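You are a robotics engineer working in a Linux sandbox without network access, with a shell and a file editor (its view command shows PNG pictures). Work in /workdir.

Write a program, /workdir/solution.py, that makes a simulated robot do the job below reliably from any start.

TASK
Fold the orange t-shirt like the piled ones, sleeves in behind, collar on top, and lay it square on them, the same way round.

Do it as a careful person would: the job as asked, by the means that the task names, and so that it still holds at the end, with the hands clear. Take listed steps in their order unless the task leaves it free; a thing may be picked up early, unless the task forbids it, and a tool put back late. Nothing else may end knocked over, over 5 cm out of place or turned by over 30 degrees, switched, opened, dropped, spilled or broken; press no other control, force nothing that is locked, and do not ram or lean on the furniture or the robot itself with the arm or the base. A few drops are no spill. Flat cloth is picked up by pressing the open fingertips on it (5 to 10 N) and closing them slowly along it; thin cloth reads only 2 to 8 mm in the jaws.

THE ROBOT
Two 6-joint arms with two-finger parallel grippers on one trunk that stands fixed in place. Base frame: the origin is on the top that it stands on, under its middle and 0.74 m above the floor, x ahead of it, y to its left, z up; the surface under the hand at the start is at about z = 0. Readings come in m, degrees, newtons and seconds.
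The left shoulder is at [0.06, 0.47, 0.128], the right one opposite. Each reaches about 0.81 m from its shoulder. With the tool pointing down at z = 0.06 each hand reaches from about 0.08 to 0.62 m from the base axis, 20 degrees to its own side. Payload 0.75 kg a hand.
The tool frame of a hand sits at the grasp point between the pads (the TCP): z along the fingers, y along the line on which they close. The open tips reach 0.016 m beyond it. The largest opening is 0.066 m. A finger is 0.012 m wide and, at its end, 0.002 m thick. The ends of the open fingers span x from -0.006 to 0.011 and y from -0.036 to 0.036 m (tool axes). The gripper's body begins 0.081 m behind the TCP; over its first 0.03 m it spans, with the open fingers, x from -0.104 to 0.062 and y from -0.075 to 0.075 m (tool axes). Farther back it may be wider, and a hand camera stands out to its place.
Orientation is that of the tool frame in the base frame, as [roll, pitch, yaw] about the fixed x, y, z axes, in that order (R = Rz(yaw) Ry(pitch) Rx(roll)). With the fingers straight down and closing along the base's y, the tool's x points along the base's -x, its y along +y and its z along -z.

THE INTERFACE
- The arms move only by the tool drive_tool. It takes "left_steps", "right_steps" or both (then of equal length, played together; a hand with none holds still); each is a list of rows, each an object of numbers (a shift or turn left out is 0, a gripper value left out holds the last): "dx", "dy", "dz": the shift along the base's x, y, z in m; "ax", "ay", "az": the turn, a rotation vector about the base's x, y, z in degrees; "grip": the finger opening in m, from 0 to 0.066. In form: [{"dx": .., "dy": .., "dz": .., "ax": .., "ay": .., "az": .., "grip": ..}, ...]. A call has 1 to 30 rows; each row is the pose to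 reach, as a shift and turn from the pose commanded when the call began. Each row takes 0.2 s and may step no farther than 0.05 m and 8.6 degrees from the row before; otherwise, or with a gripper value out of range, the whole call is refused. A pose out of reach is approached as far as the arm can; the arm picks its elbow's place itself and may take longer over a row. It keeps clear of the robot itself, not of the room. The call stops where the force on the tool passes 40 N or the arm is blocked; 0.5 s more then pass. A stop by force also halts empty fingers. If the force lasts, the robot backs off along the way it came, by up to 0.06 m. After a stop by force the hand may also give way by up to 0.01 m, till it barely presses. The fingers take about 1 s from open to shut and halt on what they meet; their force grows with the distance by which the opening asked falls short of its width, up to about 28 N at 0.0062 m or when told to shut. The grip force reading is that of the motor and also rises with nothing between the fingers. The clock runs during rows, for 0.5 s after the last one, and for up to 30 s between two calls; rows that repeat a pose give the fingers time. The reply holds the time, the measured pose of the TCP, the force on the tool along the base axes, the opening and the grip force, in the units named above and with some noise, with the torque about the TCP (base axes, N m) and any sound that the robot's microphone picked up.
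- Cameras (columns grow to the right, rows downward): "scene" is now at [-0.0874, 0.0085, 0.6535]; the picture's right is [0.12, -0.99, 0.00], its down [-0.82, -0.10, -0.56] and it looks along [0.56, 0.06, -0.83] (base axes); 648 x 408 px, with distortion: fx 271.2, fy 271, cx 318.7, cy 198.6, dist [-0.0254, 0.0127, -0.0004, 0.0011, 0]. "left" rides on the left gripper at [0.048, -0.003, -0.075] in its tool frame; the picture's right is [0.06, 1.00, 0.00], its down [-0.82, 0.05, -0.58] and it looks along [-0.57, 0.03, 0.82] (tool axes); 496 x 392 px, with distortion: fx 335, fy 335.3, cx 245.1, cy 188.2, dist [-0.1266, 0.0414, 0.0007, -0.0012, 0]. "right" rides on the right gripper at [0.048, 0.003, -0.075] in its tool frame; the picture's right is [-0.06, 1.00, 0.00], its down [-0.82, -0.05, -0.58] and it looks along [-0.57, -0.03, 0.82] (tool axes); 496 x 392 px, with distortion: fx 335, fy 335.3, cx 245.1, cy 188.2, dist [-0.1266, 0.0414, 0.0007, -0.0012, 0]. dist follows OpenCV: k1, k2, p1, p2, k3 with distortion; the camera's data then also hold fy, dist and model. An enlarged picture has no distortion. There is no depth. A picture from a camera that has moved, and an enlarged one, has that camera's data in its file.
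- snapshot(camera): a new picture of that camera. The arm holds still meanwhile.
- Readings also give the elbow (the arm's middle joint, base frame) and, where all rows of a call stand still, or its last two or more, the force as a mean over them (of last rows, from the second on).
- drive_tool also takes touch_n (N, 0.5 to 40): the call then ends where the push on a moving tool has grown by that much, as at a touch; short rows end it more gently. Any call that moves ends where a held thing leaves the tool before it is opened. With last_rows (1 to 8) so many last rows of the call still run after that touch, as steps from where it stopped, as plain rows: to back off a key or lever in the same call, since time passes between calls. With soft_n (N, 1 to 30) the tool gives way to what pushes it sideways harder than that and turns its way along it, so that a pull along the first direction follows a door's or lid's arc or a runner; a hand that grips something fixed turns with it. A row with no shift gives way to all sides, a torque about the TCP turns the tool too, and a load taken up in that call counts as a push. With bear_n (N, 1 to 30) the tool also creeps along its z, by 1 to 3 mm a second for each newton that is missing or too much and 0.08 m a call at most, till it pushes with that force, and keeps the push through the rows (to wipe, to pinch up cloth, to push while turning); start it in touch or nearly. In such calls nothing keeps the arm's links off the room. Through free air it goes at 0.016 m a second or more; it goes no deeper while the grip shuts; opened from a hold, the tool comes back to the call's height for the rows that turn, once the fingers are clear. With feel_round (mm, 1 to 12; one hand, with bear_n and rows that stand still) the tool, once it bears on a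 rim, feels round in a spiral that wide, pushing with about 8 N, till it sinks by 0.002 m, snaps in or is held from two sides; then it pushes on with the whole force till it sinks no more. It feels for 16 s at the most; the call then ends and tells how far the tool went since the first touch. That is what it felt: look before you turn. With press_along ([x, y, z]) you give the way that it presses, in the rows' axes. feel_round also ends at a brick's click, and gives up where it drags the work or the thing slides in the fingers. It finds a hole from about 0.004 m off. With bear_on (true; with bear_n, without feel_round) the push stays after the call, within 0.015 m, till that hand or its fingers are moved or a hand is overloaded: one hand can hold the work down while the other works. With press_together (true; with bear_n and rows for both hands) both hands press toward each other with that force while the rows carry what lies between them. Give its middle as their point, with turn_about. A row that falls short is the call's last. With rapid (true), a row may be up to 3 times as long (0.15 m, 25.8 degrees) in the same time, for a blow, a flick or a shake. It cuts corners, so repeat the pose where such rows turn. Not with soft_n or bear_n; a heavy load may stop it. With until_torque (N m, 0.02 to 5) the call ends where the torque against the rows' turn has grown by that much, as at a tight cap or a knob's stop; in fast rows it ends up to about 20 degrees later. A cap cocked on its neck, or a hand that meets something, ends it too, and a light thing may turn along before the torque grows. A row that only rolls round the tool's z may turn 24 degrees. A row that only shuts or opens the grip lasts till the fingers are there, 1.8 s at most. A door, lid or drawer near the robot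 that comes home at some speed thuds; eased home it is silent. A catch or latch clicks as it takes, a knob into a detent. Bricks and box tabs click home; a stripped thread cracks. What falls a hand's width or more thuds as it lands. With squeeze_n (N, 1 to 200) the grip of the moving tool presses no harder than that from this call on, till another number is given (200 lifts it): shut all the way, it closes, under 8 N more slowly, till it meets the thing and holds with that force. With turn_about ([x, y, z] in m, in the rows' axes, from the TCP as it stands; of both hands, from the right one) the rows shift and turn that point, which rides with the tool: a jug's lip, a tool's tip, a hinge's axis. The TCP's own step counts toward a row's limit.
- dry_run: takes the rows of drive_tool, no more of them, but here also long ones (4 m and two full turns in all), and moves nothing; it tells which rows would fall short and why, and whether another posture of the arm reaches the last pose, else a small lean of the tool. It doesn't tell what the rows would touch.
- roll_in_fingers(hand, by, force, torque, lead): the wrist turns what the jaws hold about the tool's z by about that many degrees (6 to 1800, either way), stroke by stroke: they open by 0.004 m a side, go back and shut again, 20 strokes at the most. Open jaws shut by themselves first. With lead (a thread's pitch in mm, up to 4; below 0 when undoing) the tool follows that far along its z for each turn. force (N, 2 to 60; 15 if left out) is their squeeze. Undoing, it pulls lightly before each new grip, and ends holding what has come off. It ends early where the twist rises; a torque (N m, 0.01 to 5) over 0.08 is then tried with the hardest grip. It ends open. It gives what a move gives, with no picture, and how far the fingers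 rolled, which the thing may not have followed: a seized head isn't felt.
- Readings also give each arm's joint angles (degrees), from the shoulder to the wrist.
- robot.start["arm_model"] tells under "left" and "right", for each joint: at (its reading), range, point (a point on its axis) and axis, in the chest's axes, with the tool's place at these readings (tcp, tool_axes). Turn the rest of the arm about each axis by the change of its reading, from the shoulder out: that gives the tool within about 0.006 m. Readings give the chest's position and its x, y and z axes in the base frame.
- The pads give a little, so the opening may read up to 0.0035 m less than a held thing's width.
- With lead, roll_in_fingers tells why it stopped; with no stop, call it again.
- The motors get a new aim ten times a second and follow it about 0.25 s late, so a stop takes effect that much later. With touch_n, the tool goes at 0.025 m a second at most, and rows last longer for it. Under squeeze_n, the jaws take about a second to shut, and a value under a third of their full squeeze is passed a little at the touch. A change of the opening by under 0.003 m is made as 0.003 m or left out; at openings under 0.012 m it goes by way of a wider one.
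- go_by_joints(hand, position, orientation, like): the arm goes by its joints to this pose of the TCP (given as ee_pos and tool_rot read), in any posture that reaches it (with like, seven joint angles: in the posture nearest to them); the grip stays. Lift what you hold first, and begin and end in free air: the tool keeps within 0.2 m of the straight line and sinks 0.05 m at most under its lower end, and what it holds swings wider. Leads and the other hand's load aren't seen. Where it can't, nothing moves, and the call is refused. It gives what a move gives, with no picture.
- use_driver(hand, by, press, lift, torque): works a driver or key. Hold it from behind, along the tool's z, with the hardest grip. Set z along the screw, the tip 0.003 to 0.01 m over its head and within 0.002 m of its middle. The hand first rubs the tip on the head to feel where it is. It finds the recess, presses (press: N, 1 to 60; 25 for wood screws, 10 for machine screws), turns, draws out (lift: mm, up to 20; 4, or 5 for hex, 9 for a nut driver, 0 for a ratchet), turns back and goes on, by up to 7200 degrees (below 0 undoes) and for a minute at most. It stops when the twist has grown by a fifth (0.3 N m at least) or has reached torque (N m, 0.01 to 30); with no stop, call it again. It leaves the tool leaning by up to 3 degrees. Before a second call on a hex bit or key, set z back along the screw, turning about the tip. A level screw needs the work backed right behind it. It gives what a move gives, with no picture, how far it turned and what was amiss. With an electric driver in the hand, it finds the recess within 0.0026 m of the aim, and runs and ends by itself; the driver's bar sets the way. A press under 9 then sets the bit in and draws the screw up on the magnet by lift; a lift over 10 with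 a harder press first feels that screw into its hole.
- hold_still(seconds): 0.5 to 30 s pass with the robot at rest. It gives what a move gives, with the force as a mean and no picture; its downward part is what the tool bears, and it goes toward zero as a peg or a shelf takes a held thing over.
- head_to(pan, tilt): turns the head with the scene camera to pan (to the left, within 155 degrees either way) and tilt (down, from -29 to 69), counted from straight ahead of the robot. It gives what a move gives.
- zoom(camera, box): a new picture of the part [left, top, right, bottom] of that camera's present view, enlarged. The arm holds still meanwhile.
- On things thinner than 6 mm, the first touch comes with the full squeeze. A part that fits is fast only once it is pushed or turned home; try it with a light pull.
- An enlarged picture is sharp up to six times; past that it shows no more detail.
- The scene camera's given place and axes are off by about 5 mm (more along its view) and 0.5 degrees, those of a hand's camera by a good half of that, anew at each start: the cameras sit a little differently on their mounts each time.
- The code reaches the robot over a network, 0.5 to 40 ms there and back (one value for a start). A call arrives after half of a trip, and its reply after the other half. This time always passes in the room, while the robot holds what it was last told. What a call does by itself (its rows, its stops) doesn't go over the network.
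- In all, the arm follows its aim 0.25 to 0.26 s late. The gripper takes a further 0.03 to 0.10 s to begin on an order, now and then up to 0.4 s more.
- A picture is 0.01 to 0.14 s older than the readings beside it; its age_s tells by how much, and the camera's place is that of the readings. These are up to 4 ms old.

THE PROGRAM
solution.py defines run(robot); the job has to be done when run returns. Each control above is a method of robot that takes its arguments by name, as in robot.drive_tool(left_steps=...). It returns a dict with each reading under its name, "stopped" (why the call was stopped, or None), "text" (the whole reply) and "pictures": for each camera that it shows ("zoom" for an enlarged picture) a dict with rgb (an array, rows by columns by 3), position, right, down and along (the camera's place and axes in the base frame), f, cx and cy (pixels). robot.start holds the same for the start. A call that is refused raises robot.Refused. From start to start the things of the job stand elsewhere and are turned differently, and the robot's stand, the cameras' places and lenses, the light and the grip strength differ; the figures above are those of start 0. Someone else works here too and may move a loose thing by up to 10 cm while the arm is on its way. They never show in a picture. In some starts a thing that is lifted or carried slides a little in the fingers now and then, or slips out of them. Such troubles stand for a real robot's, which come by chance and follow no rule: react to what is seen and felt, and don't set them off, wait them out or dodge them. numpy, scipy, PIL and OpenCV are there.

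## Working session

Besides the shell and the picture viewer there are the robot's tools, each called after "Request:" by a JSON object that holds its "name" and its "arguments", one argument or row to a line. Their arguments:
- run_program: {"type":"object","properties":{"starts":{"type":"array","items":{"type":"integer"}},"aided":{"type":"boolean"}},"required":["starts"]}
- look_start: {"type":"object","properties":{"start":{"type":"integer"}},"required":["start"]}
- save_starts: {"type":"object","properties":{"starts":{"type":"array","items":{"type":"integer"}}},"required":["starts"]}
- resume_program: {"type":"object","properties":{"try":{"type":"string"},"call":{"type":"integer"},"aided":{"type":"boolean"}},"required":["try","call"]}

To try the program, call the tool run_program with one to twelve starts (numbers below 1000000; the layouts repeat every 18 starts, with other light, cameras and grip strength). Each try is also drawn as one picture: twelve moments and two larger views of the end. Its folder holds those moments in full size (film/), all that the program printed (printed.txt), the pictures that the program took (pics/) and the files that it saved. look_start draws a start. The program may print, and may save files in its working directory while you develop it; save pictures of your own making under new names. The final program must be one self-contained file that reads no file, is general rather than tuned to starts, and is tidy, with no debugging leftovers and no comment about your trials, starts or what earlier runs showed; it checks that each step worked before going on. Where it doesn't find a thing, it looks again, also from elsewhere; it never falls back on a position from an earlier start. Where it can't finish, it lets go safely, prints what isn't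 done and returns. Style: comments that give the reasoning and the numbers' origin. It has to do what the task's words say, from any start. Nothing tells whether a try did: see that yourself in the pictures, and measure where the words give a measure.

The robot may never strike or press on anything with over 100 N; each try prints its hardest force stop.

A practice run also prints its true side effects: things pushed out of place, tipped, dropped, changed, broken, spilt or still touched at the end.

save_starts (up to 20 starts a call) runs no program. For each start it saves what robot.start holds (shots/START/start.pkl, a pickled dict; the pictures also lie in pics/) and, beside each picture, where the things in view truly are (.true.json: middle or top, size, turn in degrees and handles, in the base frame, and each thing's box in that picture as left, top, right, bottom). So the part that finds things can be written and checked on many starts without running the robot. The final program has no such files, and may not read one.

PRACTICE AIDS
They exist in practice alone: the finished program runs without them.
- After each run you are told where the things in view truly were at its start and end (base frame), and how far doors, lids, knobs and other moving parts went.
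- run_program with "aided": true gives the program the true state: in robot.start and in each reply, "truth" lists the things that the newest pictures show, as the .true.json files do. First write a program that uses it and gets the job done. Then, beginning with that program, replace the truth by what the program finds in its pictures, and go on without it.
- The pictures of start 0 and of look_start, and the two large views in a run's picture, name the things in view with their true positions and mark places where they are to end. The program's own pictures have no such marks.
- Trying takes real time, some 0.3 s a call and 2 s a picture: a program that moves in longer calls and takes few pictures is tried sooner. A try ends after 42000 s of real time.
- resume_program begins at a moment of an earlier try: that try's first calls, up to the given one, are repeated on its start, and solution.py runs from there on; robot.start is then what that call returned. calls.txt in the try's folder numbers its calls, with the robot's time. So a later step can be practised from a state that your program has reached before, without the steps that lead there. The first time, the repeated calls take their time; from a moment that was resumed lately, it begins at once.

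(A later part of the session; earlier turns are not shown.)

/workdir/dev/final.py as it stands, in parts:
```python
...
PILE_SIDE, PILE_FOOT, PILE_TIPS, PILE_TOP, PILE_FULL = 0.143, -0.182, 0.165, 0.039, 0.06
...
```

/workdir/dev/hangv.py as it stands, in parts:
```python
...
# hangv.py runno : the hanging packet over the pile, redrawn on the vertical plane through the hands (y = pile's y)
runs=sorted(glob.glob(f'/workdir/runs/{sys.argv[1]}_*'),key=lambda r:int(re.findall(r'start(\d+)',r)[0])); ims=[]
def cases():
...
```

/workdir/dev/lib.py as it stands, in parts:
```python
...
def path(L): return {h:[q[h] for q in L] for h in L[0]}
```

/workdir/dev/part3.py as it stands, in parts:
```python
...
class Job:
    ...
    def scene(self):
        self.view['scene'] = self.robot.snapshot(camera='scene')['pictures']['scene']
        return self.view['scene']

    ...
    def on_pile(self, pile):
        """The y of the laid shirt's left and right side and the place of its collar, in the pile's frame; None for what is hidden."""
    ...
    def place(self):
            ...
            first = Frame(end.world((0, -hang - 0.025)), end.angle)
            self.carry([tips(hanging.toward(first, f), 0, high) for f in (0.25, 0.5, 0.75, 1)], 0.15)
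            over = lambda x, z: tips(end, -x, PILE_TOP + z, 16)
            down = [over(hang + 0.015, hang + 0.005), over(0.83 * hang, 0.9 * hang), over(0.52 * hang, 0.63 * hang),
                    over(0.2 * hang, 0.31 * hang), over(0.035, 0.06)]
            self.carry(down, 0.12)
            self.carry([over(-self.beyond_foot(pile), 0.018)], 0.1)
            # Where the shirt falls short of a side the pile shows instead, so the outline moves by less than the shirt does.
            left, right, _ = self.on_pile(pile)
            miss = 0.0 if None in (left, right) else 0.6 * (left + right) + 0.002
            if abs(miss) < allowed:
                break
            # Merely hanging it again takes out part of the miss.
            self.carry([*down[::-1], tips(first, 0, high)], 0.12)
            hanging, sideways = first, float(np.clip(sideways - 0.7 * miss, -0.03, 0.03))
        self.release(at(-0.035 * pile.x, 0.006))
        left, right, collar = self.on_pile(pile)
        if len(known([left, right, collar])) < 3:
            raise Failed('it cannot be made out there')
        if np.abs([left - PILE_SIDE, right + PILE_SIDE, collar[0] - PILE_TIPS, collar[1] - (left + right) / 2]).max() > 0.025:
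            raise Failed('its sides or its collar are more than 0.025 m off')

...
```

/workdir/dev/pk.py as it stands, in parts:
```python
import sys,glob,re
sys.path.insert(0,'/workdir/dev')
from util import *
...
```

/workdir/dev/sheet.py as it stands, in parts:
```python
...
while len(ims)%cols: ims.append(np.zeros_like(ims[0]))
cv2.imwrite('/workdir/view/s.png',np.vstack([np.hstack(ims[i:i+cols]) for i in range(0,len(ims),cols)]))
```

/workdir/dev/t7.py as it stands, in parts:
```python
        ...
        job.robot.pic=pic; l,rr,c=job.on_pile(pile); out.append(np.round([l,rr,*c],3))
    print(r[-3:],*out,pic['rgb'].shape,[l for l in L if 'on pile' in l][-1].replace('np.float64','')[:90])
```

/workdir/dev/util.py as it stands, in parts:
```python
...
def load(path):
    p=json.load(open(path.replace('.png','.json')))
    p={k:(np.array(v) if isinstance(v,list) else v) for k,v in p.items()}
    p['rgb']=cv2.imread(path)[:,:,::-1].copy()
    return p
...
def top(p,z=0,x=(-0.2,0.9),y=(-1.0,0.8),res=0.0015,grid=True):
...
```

View /workdir/view/p.png

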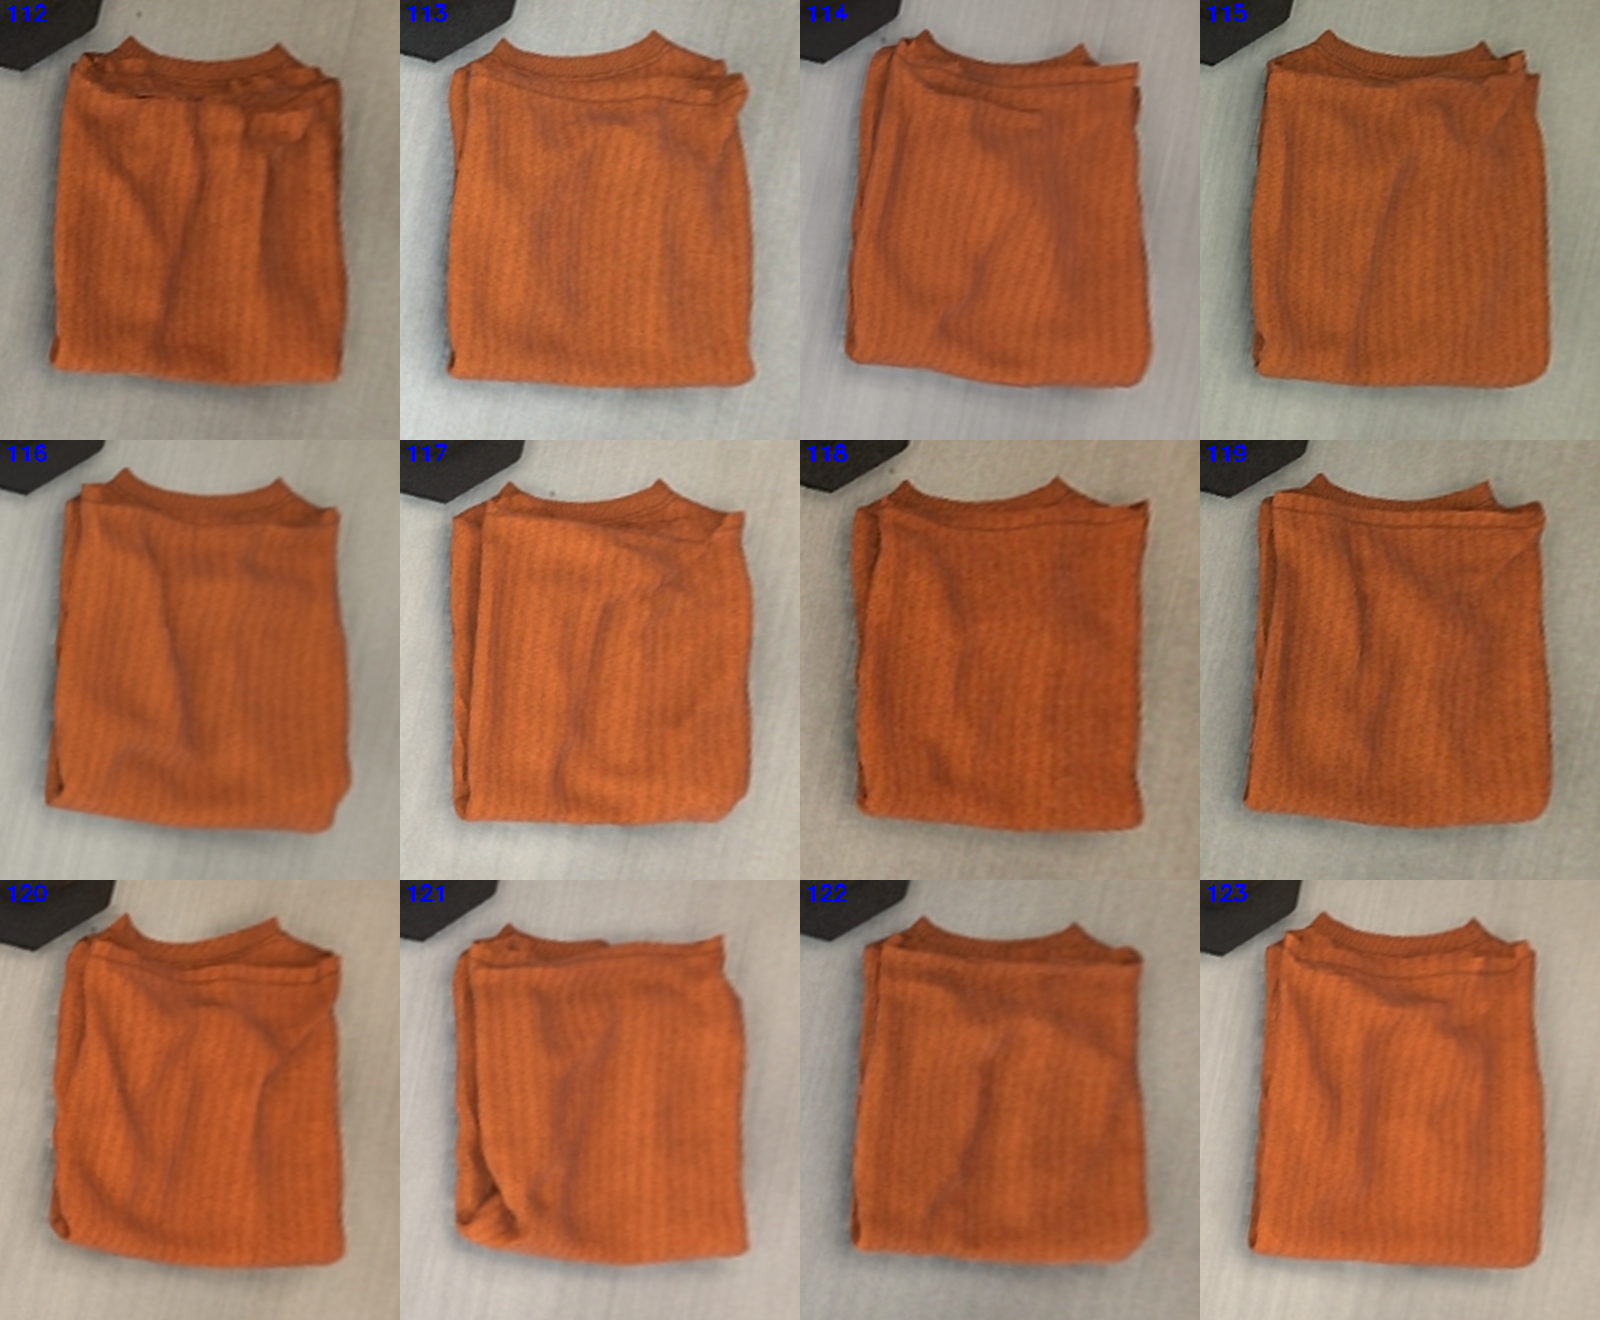

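```bash
cd /workdir && for n in 100 101 102 103 104 105 106 107 108 109 110 111; do echo -n "$n "; grep -A1 PLACED runs/020_start$n/log.txt | tail -1 | cut -c1-260; grep -c RELAY runs/020_start$n/log.txt | tr '\n' ' '; grep 'on pile' runs/020_start$n/log.txt | sed 's/np.float64//g' | python3 -c "
import sys,re
print([[round(float(x),3) for x in re.findall(r'-?\d+\.\d*',l)] for l in sys.stdin])"; done; python dev/judge.py 020 2>&1 | tail -3
```

```text
100    top_z 0.083 neck [0.164, -0.023] corners [[0.161, 0.122], [-0.175, 0.121], [-0.183, -0.147], [0.145, -0.158]] own [[0.122, 0.018], [0.101, -0.101], [0.045, -0.067], [0.02, 0.05]]
1 [[0.151, -0.136, 0.167, 0.014], [0.139, -0.15, 0.159, -0.01], [0.139, -0.149, 0.157, -0.006]]
101    top_z 0.08 neck [0.134, 0.002] corners [[0.127, 0.136], [-0.174, 0.135], [-0.208, -0.13], [0.121, -0.132]] own [[0.112, 0.03], [0.089, -0.078], [0.042, -0.039], [0.053, 0.079]]
0 [[0.145, -0.142, 0.157, -0.002], [0.148, -0.141, 0.143, 0.014]]
102    top_z 0.073 neck [0.165, 0.019] corners [[0.161, 0.139], [-0.18, 0.12], [-0.168, -0.143], [0.161, -0.119]] own [[0.12, 0.099], [0.122, -0.099], [0.066, -0.081], [0.043, 0.065]]
0 [[0.139, -0.155, 0.164, 0.018], [0.138, -0.155, 0.163, 0.014]]
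103    top_z 0.075 neck [0.143, 0.026] corners [[0.128, 0.152], [-0.2, 0.129], [-0.176, -0.126], [0.146, -0.13]] own [[0.085, 0.027], [0.136, -0.08], [0.072, -0.028], [0.028, 0.056]]
0 [[0.146, -0.146, 0.162, 0.014], [0.155, -0.145, 0.147, 0.022]]
104    top_z 0.076 neck [0.176, -0.008] corners [[0.166, 0.133], [-0.158, 0.141], [-0.177, -0.132], [0.153, -0.154]] own [[0.122, 0.082], [0.122, -0.084], [0.084, -0.076], [0.024, 0.074]]
0 [[0.139, -0.155, 0.167, -0.006], [0.138, -0.156, 0.165, -0.01]]
105    top_z 0.076 neck [0.151, 0.016] corners [[0.135, 0.148], [-0.198, 0.13], [-0.192, -0.132], [0.139, -0.132]] own [[0.086, 0.055], [0.111, -0.101], [0.036, -0.089], [0.011, 0.038]]
0 [[0.153, -0.143, 0.168, 0.022], [0.155, -0.143, 0.169, 0.022]]
106    top_z 0.081 neck [0.144, -0.004] corners [[0.137, 0.114], [-0.196, 0.128], [-0.193, -0.121], [0.13, -0.15]] own [[0.085, 0.048], [0.101, -0.075], [0.044, -0.073], [0.021, -0.0]]
0 [[0.145, -0.138, 0.149, 0.014], [0.146, -0.141, 0.147, 0.014]]
107    top_z 0.079 neck [0.133, -0.037] corners [[0.127, 0.1], [-0.196, 0.125], [-0.219, -0.118], [0.117, -0.145]] own [[0.07, 0.044], [0.033, -0.12], [0.033, -0.056], [0.008, 0.029]]
0 [[0.144, -0.147, 0.173, -0.014], [0.144, -0.157, 0.156, -0.034]]
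108    top_z 0.078 neck [0.171, -0.015] corners [[0.166, 0.113], [-0.172, 0.111], [-0.172, -0.147], [0.156, -0.165]] own [[0.113, 0.037], [0.135, -0.151], [0.064, -0.098], [0.073, 0.041]]
1 [[0.159, -0.131, 0.162, 0.034], [0.138, -0.16, 0.166, -0.006], [0.137, -0.16, 0.166, -0.006]]
109    top_z 0.076 neck [0.149, -0.004] corners [[0.142, 0.13], [-0.19, 0.139], [-0.195, -0.142], [0.129, -0.139]] own [[0.105, 0.017], [0.107, -0.064], [0.002, -0.054], [-0.005, 0.032]]
0 [[0.142, -0.146, 0.169, -0.006], [0.142, -0.145, 0.164, -0.002]]
110    top_z 0.078 neck [0.17, 0.008] corners [[0.156, 0.142], [-0.169, 0.132], [-0.172, -0.14], [0.167, -0.115]] own [[0.125, 0.012], [0.112, -0.07], [0.033, -0.046], [0.075, 0.093]]
0 [[0.142, -0.146, 0.17, -0.002], [0.143, -0.143, 0.166, 0.006]]
111    top_z 0.076 neck [0.169, -0.008] corners [[0.165, 0.125], [-0.174, 0.125], [-0.182, -0.154], [0.161, -0.132]] own [[0.109, -0.011], [0.115, -0.16], [0.056, -0.094], [0.073, 0.046]]
1 [[0.156, -0.128, 0.166, 0.03], [0.14, -0.156, 0.172, 0.002], [0.14, -0.156, 0.171, 0.006]]
109 [ 0.391 -0.16 ] 8.0 [ 0.141 -0.146  0.163 -0.002]
110 [ 0.425 -0.152] 9.0 [ 0.141 -0.142  0.163  0.006]
111 [ 0.405 -0.155] 10.6 [ 0.138 -0.156  0.169  0.002]
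```

```bash
cd /workdir && cat > dev/seq.py <<'EOF'
import sys,glob,re
sys.path.insert(0,'/workdir/dev')
from util import *
# seq.py run_dir from to : scene pictures from above
r=glob.glob(f'/workdir/runs/{sys.argv[1]}')[0]; a,b=int(sys.argv[2]),int(sys.argv[3]); ims=[]
for f in sorted(glob.glob(r+'/pics/*scene.png')):
    k=int(f.split('/')[-1][:3])
    if a<=k<=b:
        im=top(load(f),0.008,(0.05,0.75),(-0.45,0.75),0.0022,False); cv2.putText(im,str(k),(5,20),0,0.7,(255,0,0),2); ims.append(im)
while len(ims)%3: ims.append(np.zeros_like(ims[0]))
cv2.imwrite('/workdir/view/s.png',np.vstack([np.hstack(ims[i:i+3]) for i in range(0,len(ims),3)]))
EOF
python dev/seq.py 021_start121 55 170
```

```text
(no output)
```

View /workdir/view/s.png

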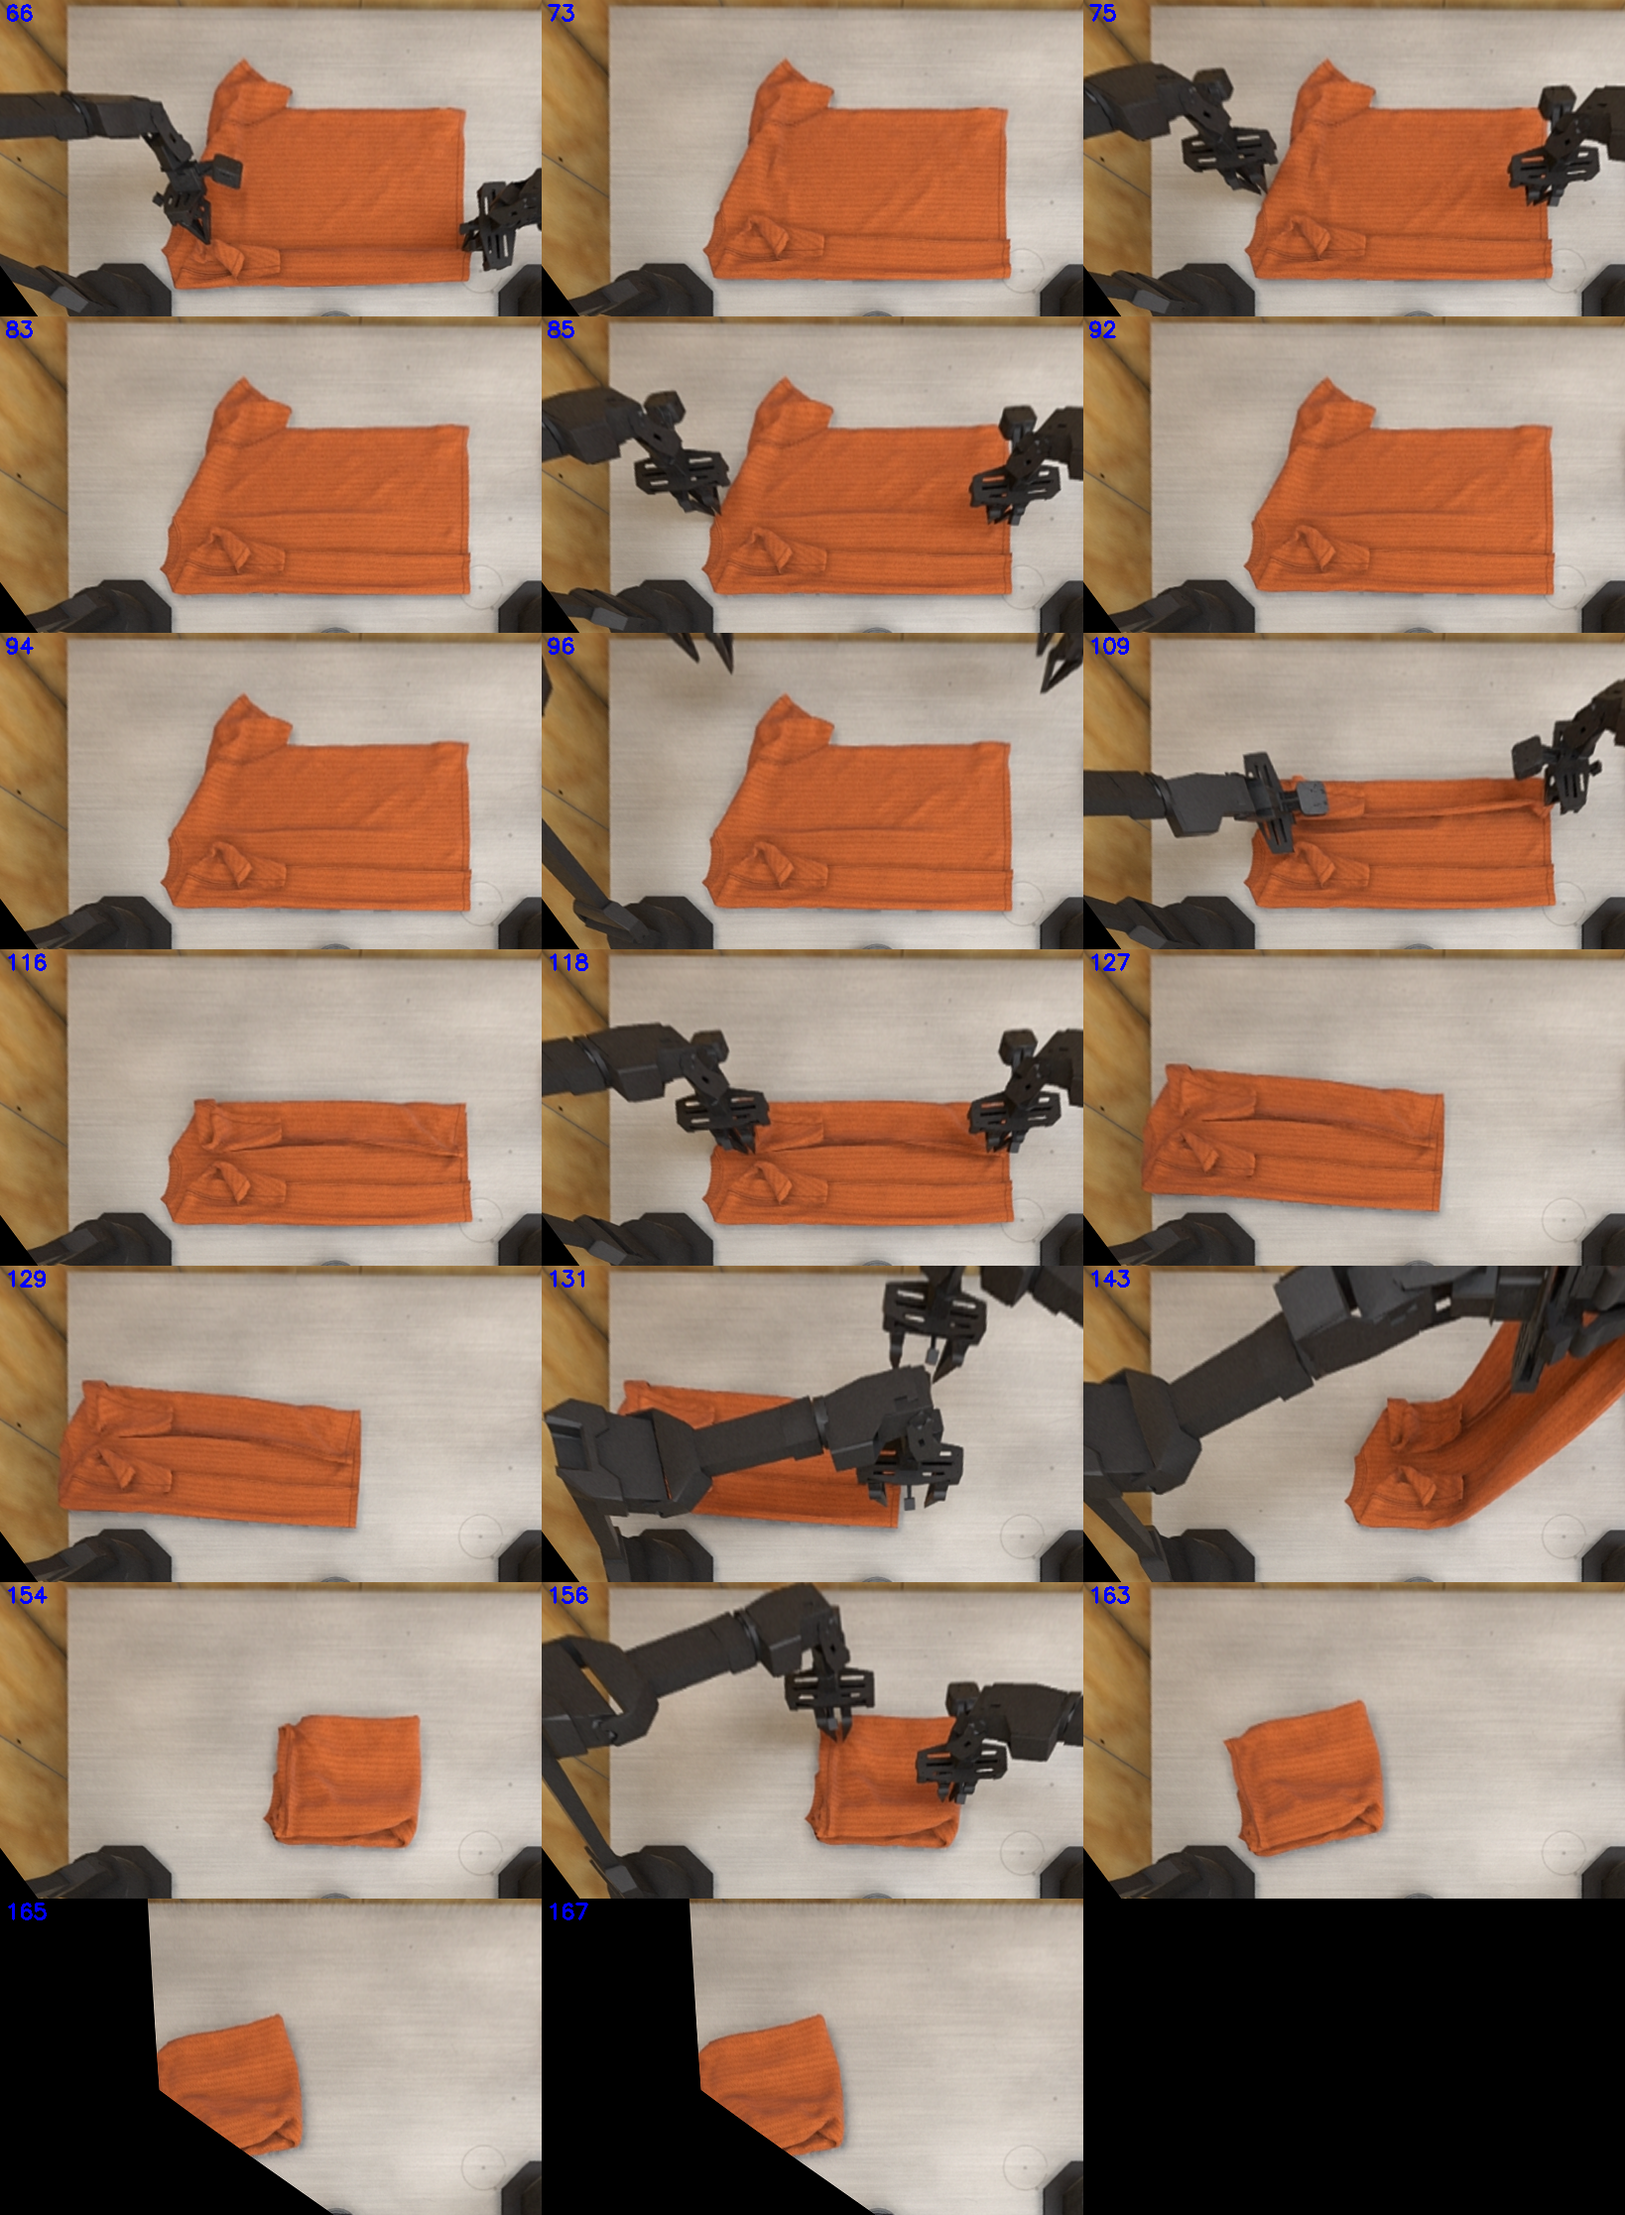

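```bash
cd /workdir && cat > dev/endr.py <<'EOF'
import sys,glob,re,cv2,numpy as np
no=sys.argv[1]; ims=[]
for r in sorted(glob.glob(f'/workdir/runs/{no}_*'),key=lambda r:int(re.findall(r'start(\d+)',r)[0])):
    n=re.findall(r'start(\d+)',r)[0]
    im=cv2.imread(r+'/film.png')
    if im is None: continue
    im=im[600:1000,707:1213].copy(); cv2.putText(im,n,(5,20),0,0.7,(255,0,0),2); ims.append(im)
while len(ims)%3: ims.append(np.zeros_like(ims[0]))
cv2.imwrite('/workdir/view/r.png',np.vstack([np.hstack(ims[i:i+3]) for i in range(0,len(ims),3)]))
EOF
python dev/endr.py 021
```

```text
[ WARN:0@0.041] global loadsave.cpp:275 findDecoder imread_('/workdir/runs/021_start113/film.png'): can't open/read file: check file path/integrity
[ WARN:0@0.078] global loadsave.cpp:275 findDecoder imread_('/workdir/runs/021_start115/film.png'): can't open/read file: check file path/integrity
[ WARN:0@0.111] global loadsave.cpp:275 findDecoder imread_('/workdir/runs/021_start117/film.png'): can't open/read file: check file path/integrity
[ WARN:0@0.183] global loadsave.cpp:275 findDecoder imread_('/workdir/runs/021_start120/film.png'): can't open/read file: check file path/integrity
[ WARN:0@0.220] global loadsave.cpp:275 findDecoder imread_('/workdir/runs/021_start122/film.png'): can't open/read file: check file path/integrity
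```

View /workdir/view/r.png

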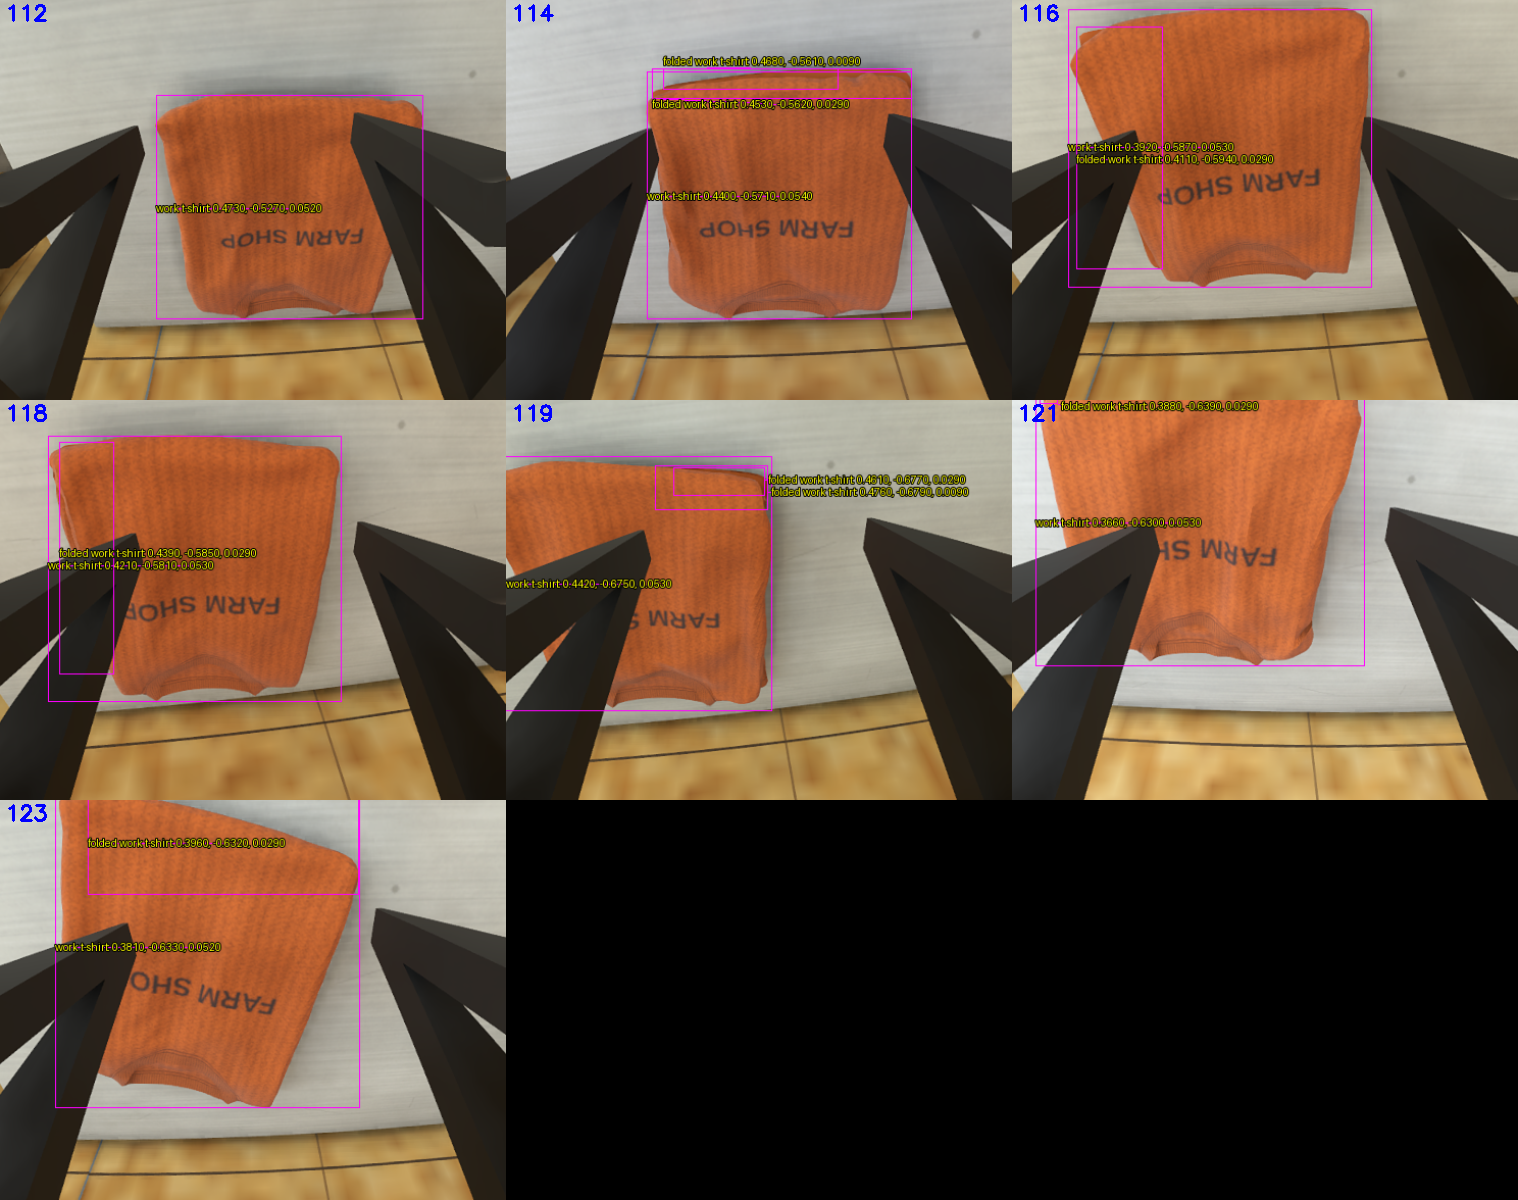

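```bash
cd /workdir && python - <<'EOF'
p='dev/part3.py'; s=open(p).read()
a="""            left, right, _ = self.on_pile(pile)
            miss = 0.0 if None in (left, right) else 0.6 * (left + right) + 0.002
            if abs(miss) < allowed:
                break
"""
b="""            left, right, _ = self.on_pile(pile)
            if None in (left, right):
                break
            miss, overhang = 0.6 * (left + right) + 0.002, max(left, -right) - PILE_SIDE
            # A shoulder's widest point lies about 0.005 beyond the side as measured.
            if abs(miss) < allowed and overhang < allowed + 0.005:
                break
"""
assert s.count(a)==1; s=s.replace(a,b)
open(p,'w').write(s)
EOF
cat dev/part1.py dev/part2.py dev/part3.py > dev/final.py; sed -n '/def place/,/def beyond_foot/p' dev/final.py | tail -42; timeout 550 python dev/t6.py 2>&1 | grep -E '^t |Error|Failed|====='; cp dev/final.py solution.py; cp dev/final.py dev/final_022.py
```

```text
        high = hang + PILE_TOP + 0.035
        self.carry([tips(start, 0.01, 0.06, 0, 0), tips(start, 0.035, 0.17, 0, 0.3), tips(start, 0.05, 0.28, 0, 0.6),
                    tips(start, 0.05, high)])
        # The arm hides too much of the pile now for a fine measure, but not for seeing that it has been moved.
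        before = self.pile
        if not self.find_pile().near(before, 0.02, 6):
            pile = self.top_shirt
        self.pile_top = PILE_FULL
        # The packet is swung in from the left and trails, so it is aimed a little to the right. Laying it again loosens the flaps,
        # so that is done only where it lands so far off that an edge may miss the 0.025 allowed.
        hanging, sideways = Frame(start.world((0, 0.05)), start.angle), -0.007
        for allowed in (0.015, 0.02, np.inf):
            # The bite takes up 0.014 of its depth. A miss, measured 0.22 from the hands, is partly a shift and partly a turn.
            end = Frame(pile.world((PILE_FOOT + FOOT_GRIP - 0.014, 0.6 * sideways)), pile.angle + 90 + np.degrees(0.4 * sideways / 0.22))
            # The collar is set down 0.025 too far out, so that the last of the laying draws the shirt taut.
            first = Frame(end.world((0, -hang - 0.025)), end.angle)
            self.carry([tips(hanging.toward(first, f), 0, high) for f in (0.25, 0.5, 0.75, 1)], 0.15)
            over = lambda x, z: tips(end, -x, PILE_TOP + z, 16)
            down = [over(hang + 0.015, hang + 0.005), over(0.83 * hang, 0.9 * hang), over(0.52 * hang, 0.63 * hang),
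                    over(0.2 * hang, 0.31 * hang), over(0.035, 0.06)]
            self.carry(down, 0.12)
            self.carry([over(-self.beyond_foot(pile), 0.018)], 0.1)
            # Where the shirt falls short of a side the pile shows instead, so the outline moves by less than the shirt does.
            left, right, _ = self.on_pile(pile)
            if None in (left, right):
                break
            miss, overhang = 0.6 * (left + right) + 0.002, max(left, -right) - PILE_SIDE
            # A shoulder's widest point lies about 0.005 beyond the side as measured.
            if abs(miss) < allowed and overhang < allowed + 0.005:
                break
            # Merely hanging it again takes out part of the miss.
            self.carry([*down[::-1], tips(first, 0, high)], 0.12)
            hanging, sideways = first, float(np.clip(sideways - 0.7 * miss, -0.03, 0.03))
        self.release(at(-0.035 * pile.x, 0.006))
        left, right, collar = self.on_pile(pile)
        if len(known([left, right, collar])) < 3:
            raise Failed('it cannot be made out there')
        if np.abs([left - PILE_SIDE, right + PILE_SIDE, collar[0] - PILE_TIPS, collar[1] - (left + right) / 2]).max() > 0.025:
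            raise Failed('its sides or its collar are more than 0.025 m off')

    def beyond_foot(self, pile):
=====
t 257.10000000000014
=====
t 255.3000000000001
=====
t 252.70000000000013
```

Request:
{"name": "run_program", "arguments": {
  "starts": [124,125,126,127,128,129,130,131,132,133,134,135],
  "aided": false
}}

```text
start 124: the program ran to its end; ended at 141 s after 120 calls; force stops 0; side effects: none; picture: runs/022_start124/film.png
truly, at the start (base frame, m): work t-shirt middle [0.365, -0.022, 0.007], its own corners (two of the hem, then the upper outer ends) [[0.563, 0.096, 0.002], [0.255, -0.294, 0.002], [0.252, -0.348, 0.008], [0.635, 0.252, 0.018]], the middle of its top edge [0.331, 0.025, 0.01], 46% lying open
truly, at the end (base frame, m): work t-shirt middle [0.314, 0.084, 0.007], its own corners (two of the hem, then the upper outer ends) [[0.507, -0.235, 0.002], [0.286, -0.272, 0.018], [0.229, 0.212, 0.026], [0.565, 0.266, 0.006]], the middle of its top edge [0.262, 0.351, 0.002], 61% lying open; folded work t-shirt middle [0.362, -0.633, 0.029], turned -107.0 degrees; folded work t-shirt middle [0.374, -0.636, 0.009], turned -110.0 degrees
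Not done: fold the shirt and lay it square on the pile; the shirt does not lie flat.
Done: leave the pile in its place.

start 125: the program ran to its end; ended at 342 s after 243 calls; force stops 0; side effects: none; picture: runs/022_start125/film.png
truly, at the start (base frame, m): work t-shirt middle [0.428, -0.031, 0.007], its own corners (two of the hem, then the upper outer ends) [[0.553, 0.163, 0.002], [0.449, -0.323, 0.002], [0.47, -0.373, 0.008], [0.549, 0.335, 0.018]], the middle of its top edge [0.376, -0.003, 0.01], 45% lying open
truly, at the end (base frame, m): work t-shirt middle [0.337, -0.608, 0.051], its own corners (two of the hem, then the upper outer ends) [[0.538, -0.523, 0.045], [0.424, -0.785, 0.043], [0.403, -0.713, 0.053], [0.446, -0.564, 0.052]], the middle of its top edge [0.507, -0.664, 0.041], 31% lying open; folded work t-shirt middle [0.349, -0.619, 0.029], turned -108.0 degrees; folded work t-shirt middle [0.366, -0.605, 0.009], turned -107.0 degrees
Done: fold the shirt and lay it square on the pile.
Done: leave the pile in its place.

start 126: the program ran to its end; ended at 297 s after 214 calls; force stops 0; side effects: none; picture: runs/022_start126/film.png
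truly, at the start (base frame, m): work t-shirt middle [0.305, 0.002, 0.007], its own corners (two of the hem, then the upper outer ends) [[0.471, 0.162, 0.002], [0.259, -0.288, 0.002], [0.268, -0.342, 0.008], [0.506, 0.33, 0.018]], the middle of its top edge [0.261, 0.04, 0.01], 46% lying open
truly, at the end (base frame, m): work t-shirt middle [0.38, -0.57, 0.053], its own corners (two of the hem, then the upper outer ends) [[0.514, -0.574, 0.048], [0.476, -0.705, 0.049], [0.423, -0.664, 0.044], [0.462, -0.535, 0.059]], the middle of its top edge [0.553, -0.602, 0.041], 29% lying open; folded work t-shirt middle [0.398, -0.578, 0.029], turned -107.0 degrees; folded work t-shirt middle [0.412, -0.575, 0.009], turned -107.0 degrees
Done: fold the shirt and lay it square on the pile.
Done: leave the pile in its place.

start 127: the program ran to its end; ended at 373 s after 257 calls; force stops 0; side effects: none; picture: runs/022_start127/film.png
truly, at the start (base frame, m): work t-shirt middle [0.359, -0.02, 0.007], its own corners (two of the hem, then the upper outer ends) [[0.499, 0.163, 0.002], [0.356, -0.313, 0.002], [0.373, -0.365, 0.008], [0.509, 0.335, 0.018]], the middle of its top edge [0.309, 0.012, 0.01], 45% lying open
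truly, at the end (base frame, m): work t-shirt middle [0.369, -0.63, 0.053], its own corners (two of the hem, then the upper outer ends) [[0.48, -0.516, 0.051], [0.5, -0.674, 0.045], [0.463, -0.68, 0.054], [0.422, -0.527, 0.056]], the middle of its top edge [0.532, -0.552, 0.041], 29% lying open; folded work t-shirt middle [0.406, -0.616, 0.029], turned -65.0 degrees; folded work t-shirt middle [0.416, -0.626, 0.009], turned -67.0 degrees
Done: fold the shirt and lay it square on the pile.
Done: leave the pile in its place.

start 128: the program ran to its end; ended at 308 s after 215 calls; force stops 0; side effects: none; picture: runs/022_start128/film.png
truly, at the start (base frame, m): work t-shirt middle [0.353, 0.044, 0.007], its own corners (two of the hem, then the upper outer ends) [[0.444, 0.255, 0.002], [0.422, -0.241, 0.002], [0.451, -0.287, 0.008], [0.412, 0.424, 0.018]], the middle of its top edge [0.297, 0.062, 0.01], 46% lying open
truly, at the end (base frame, m): work t-shirt middle [0.421, -0.584, 0.053], its own corners (two of the hem, then the upper outer ends) [[0.587, -0.508, 0.044], [0.541, -0.676, 0.05], [0.502, -0.666, 0.068], [0.514, -0.51, 0.048]], the middle of its top edge [0.594, -0.589, 0.041], 29% lying open; folded work t-shirt middle [0.445, -0.583, 0.029], turned -90.0 degrees; folded work t-shirt middle [0.461, -0.577, 0.009], turned -90.0 degrees
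Done: fold the shirt and lay it square on the pile.
Done: leave the pile in its place.

start 129: the program ran to its end; ended at 288 s after 210 calls; force stops 0; side effects: none; picture: runs/022_start129/film.png
truly, at the start (base frame, m): work t-shirt middle [0.417, -0.065, 0.007], its own corners (two of the hem, then the upper outer ends) [[0.574, 0.104, 0.002], [0.386, -0.357, 0.002], [0.398, -0.41, 0.008], [0.599, 0.273, 0.018]], the middle of its top edge [0.37, -0.029, 0.01], 46% lying open
truly, at the end (base frame, m): work t-shirt middle [0.433, -0.65, 0.053], its own corners (two of the hem, then the upper outer ends) [[0.578, -0.611, 0.046], [0.551, -0.739, 0.052], [0.485, -0.709, 0.052], [0.494, -0.586, 0.048]], the middle of its top edge [0.613, -0.636, 0.041], 28% lying open; folded work t-shirt middle [0.458, -0.651, 0.029], turned -90.0 degrees; folded work t-shirt middle [0.476, -0.646, 0.009], turned -90.0 degrees
Done: fold the shirt and lay it square on the pile.
Done: leave the pile in its place.

start 130: the program ran to its end; ended at 297 s after 212 calls; force stops 0; side effects: none; picture: runs/022_start130/film.png
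truly, at the start (base frame, m): work t-shirt middle [0.375, 0.038, 0.007], its own corners (two of the hem, then the upper outer ends) [[0.514, 0.222, 0.002], [0.375, -0.256, 0.002], [0.392, -0.307, 0.008], [0.522, 0.393, 0.018]], the middle of its top edge [0.325, 0.069, 0.01], 45% lying open
truly, at the end (base frame, m): work t-shirt middle [0.474, -0.541, 0.053], its own corners (two of the hem, then the upper outer ends) [[0.614, -0.459, 0.041], [0.597, -0.63, 0.055], [0.554, -0.56, 0.051], [0.524, -0.477, 0.047]], the middle of its top edge [0.655, -0.541, 0.041], 28% lying open; folded work t-shirt middle [0.501, -0.539, 0.029], turned -86.0 degrees; folded work t-shirt middle [0.517, -0.53, 0.009], turned -87.0 degrees
Done: fold the shirt and lay it square on the pile.
Done: leave the pile in its place.

start 131: the program ran to its end; ended at 412 s after 287 calls; force stops 0; side effects: none; picture: runs/022_start131/film.png
truly, at the start (base frame, m): work t-shirt middle [0.447, 0.18, 0.007], its own corners (two of the hem, then the upper outer ends) [[0.569, 0.375, 0.002], [0.472, -0.112, 0.002], [0.494, -0.162, 0.008], [0.562, 0.547, 0.018]], the middle of its top edge [0.395, 0.206, 0.01], 46% lying open
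truly, at the end (base frame, m): work t-shirt middle [0.375, -0.387, 0.052], its own corners (two of the hem, then the upper outer ends) [[0.515, -0.333, 0.045], [0.524, -0.483, 0.047], [0.458, -0.424, 0.045], [0.445, -0.276, 0.059]], the middle of its top edge [0.556, -0.359, 0.041], 30% lying open; folded work t-shirt middle [0.4, -0.39, 0.029], turned -82.0 degrees; folded work t-shirt middle [0.409, -0.386, 0.009], turned -81.0 degrees
Done: fold the shirt and lay it square on the pile.
Done: leave the pile in its place.

start 132: the program ran to its end; ended at 285 s after 209 calls; force stops 0; side effects: none; picture: runs/022_start132/film.png
truly, at the start (base frame, m): work t-shirt middle [0.389, 0.047, 0.007], its own corners (two of the hem, then the upper outer ends) [[0.567, 0.191, 0.002], [0.317, -0.238, 0.002], [0.321, -0.292, 0.008], [0.618, 0.356, 0.018]], the middle of its top edge [0.348, 0.089, 0.01], 46% lying open
truly, at the end (base frame, m): work t-shirt middle [0.433, -0.563, 0.052], its own corners (two of the hem, then the upper outer ends) [[0.569, -0.489, 0.049], [0.566, -0.654, 0.049], [0.531, -0.65, 0.053], [0.48, -0.507, 0.045]], the middle of its top edge [0.607, -0.542, 0.041], 30% lying open; folded work t-shirt middle [0.452, -0.567, 0.029], turned -86.0 degrees; folded work t-shirt middle [0.465, -0.564, 0.009], turned -87.0 degrees
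Done: fold the shirt and lay it square on the pile.
Done: leave the pile in its place.

start 133: the program ran to its end; ended at 358 s after 251 calls; force stops 0; side effects: none; picture: runs/022_start133/film.png
truly, at the start (base frame, m): work t-shirt middle [0.364, -0.008, 0.007], its own corners (two of the hem, then the upper outer ends) [[0.552, 0.125, 0.002], [0.273, -0.287, 0.002], [0.274, -0.341, 0.008], [0.612, 0.286, 0.018]], the middle of its top edge [0.326, 0.037, 0.01], 46% lying open
truly, at the end (base frame, m): work t-shirt middle [0.435, -0.627, 0.052], its own corners (two of the hem, then the upper outer ends) [[0.549, -0.527, 0.047], [0.589, -0.689, 0.045], [0.545, -0.656, 0.051], [0.472, -0.559, 0.046]], the middle of its top edge [0.613, -0.593, 0.041], 29% lying open; folded work t-shirt middle [0.459, -0.621, 0.029], turned -78.0 degrees; folded work t-shirt middle [0.472, -0.62, 0.009], turned -79.0 degrees
Done: fold the shirt and lay it square on the pile.
Done: leave the pile in its place.

start 134: the program ran to its end; ended at 335 s after 237 calls; force stops 0; side effects: none; picture: runs/022_start134/film.png
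truly, at the start (base frame, m): work t-shirt middle [0.433, -0.028, 0.007], its own corners (two of the hem, then the upper outer ends) [[0.519, 0.186, 0.002], [0.509, -0.311, 0.002], [0.54, -0.356, 0.008], [0.482, 0.354, 0.018]], the middle of its top edge [0.377, -0.011, 0.01], 46% lying open
truly, at the end (base frame, m): work t-shirt middle [0.399, -0.593, 0.054], its own corners (two of the hem, then the upper outer ends) [[0.54, -0.474, 0.045], [0.542, -0.636, 0.047], [0.484, -0.629, 0.055], [0.432, -0.561, 0.044]], the middle of its top edge [0.573, -0.558, 0.041], 29% lying open; folded work t-shirt middle [0.414, -0.591, 0.029], turned -76.0 degrees; folded work t-shirt middle [0.43, -0.592, 0.009], turned -76.0 degrees
Done: fold the shirt and lay it square on the pile.
Done: leave the pile in its place.

start 135: the program ran to its end; ended at 314 s after 222 calls; force stops 1, the hardest at 40 N; side effects: none; picture: runs/022_start135/film.png
truly, at the start (base frame, m): work t-shirt middle [0.416, 0.057, 0.007], its own corners (two of the hem, then the upper outer ends) [[0.519, 0.263, 0.002], [0.469, -0.231, 0.002], [0.495, -0.279, 0.008], [0.497, 0.433, 0.018]], the middle of its top edge [0.362, 0.079, 0.01], 46% lying open
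truly, at the end (base frame, m): work t-shirt middle [0.397, -0.552, 0.053], its own corners (two of the hem, then the upper outer ends) [[0.54, -0.49, 0.051], [0.54, -0.629, 0.047], [0.479, -0.597, 0.045], [0.446, -0.447, 0.048]], the middle of its top edge [0.575, -0.554, 0.041], 28% lying open; folded work t-shirt middle [0.411, -0.556, 0.029], turned -83.0 degrees; folded work t-shirt middle [0.426, -0.543, 0.009], turned -85.0 degrees
Done: fold the shirt and lay it square on the pile.
Done: leave the pile in its place.
```

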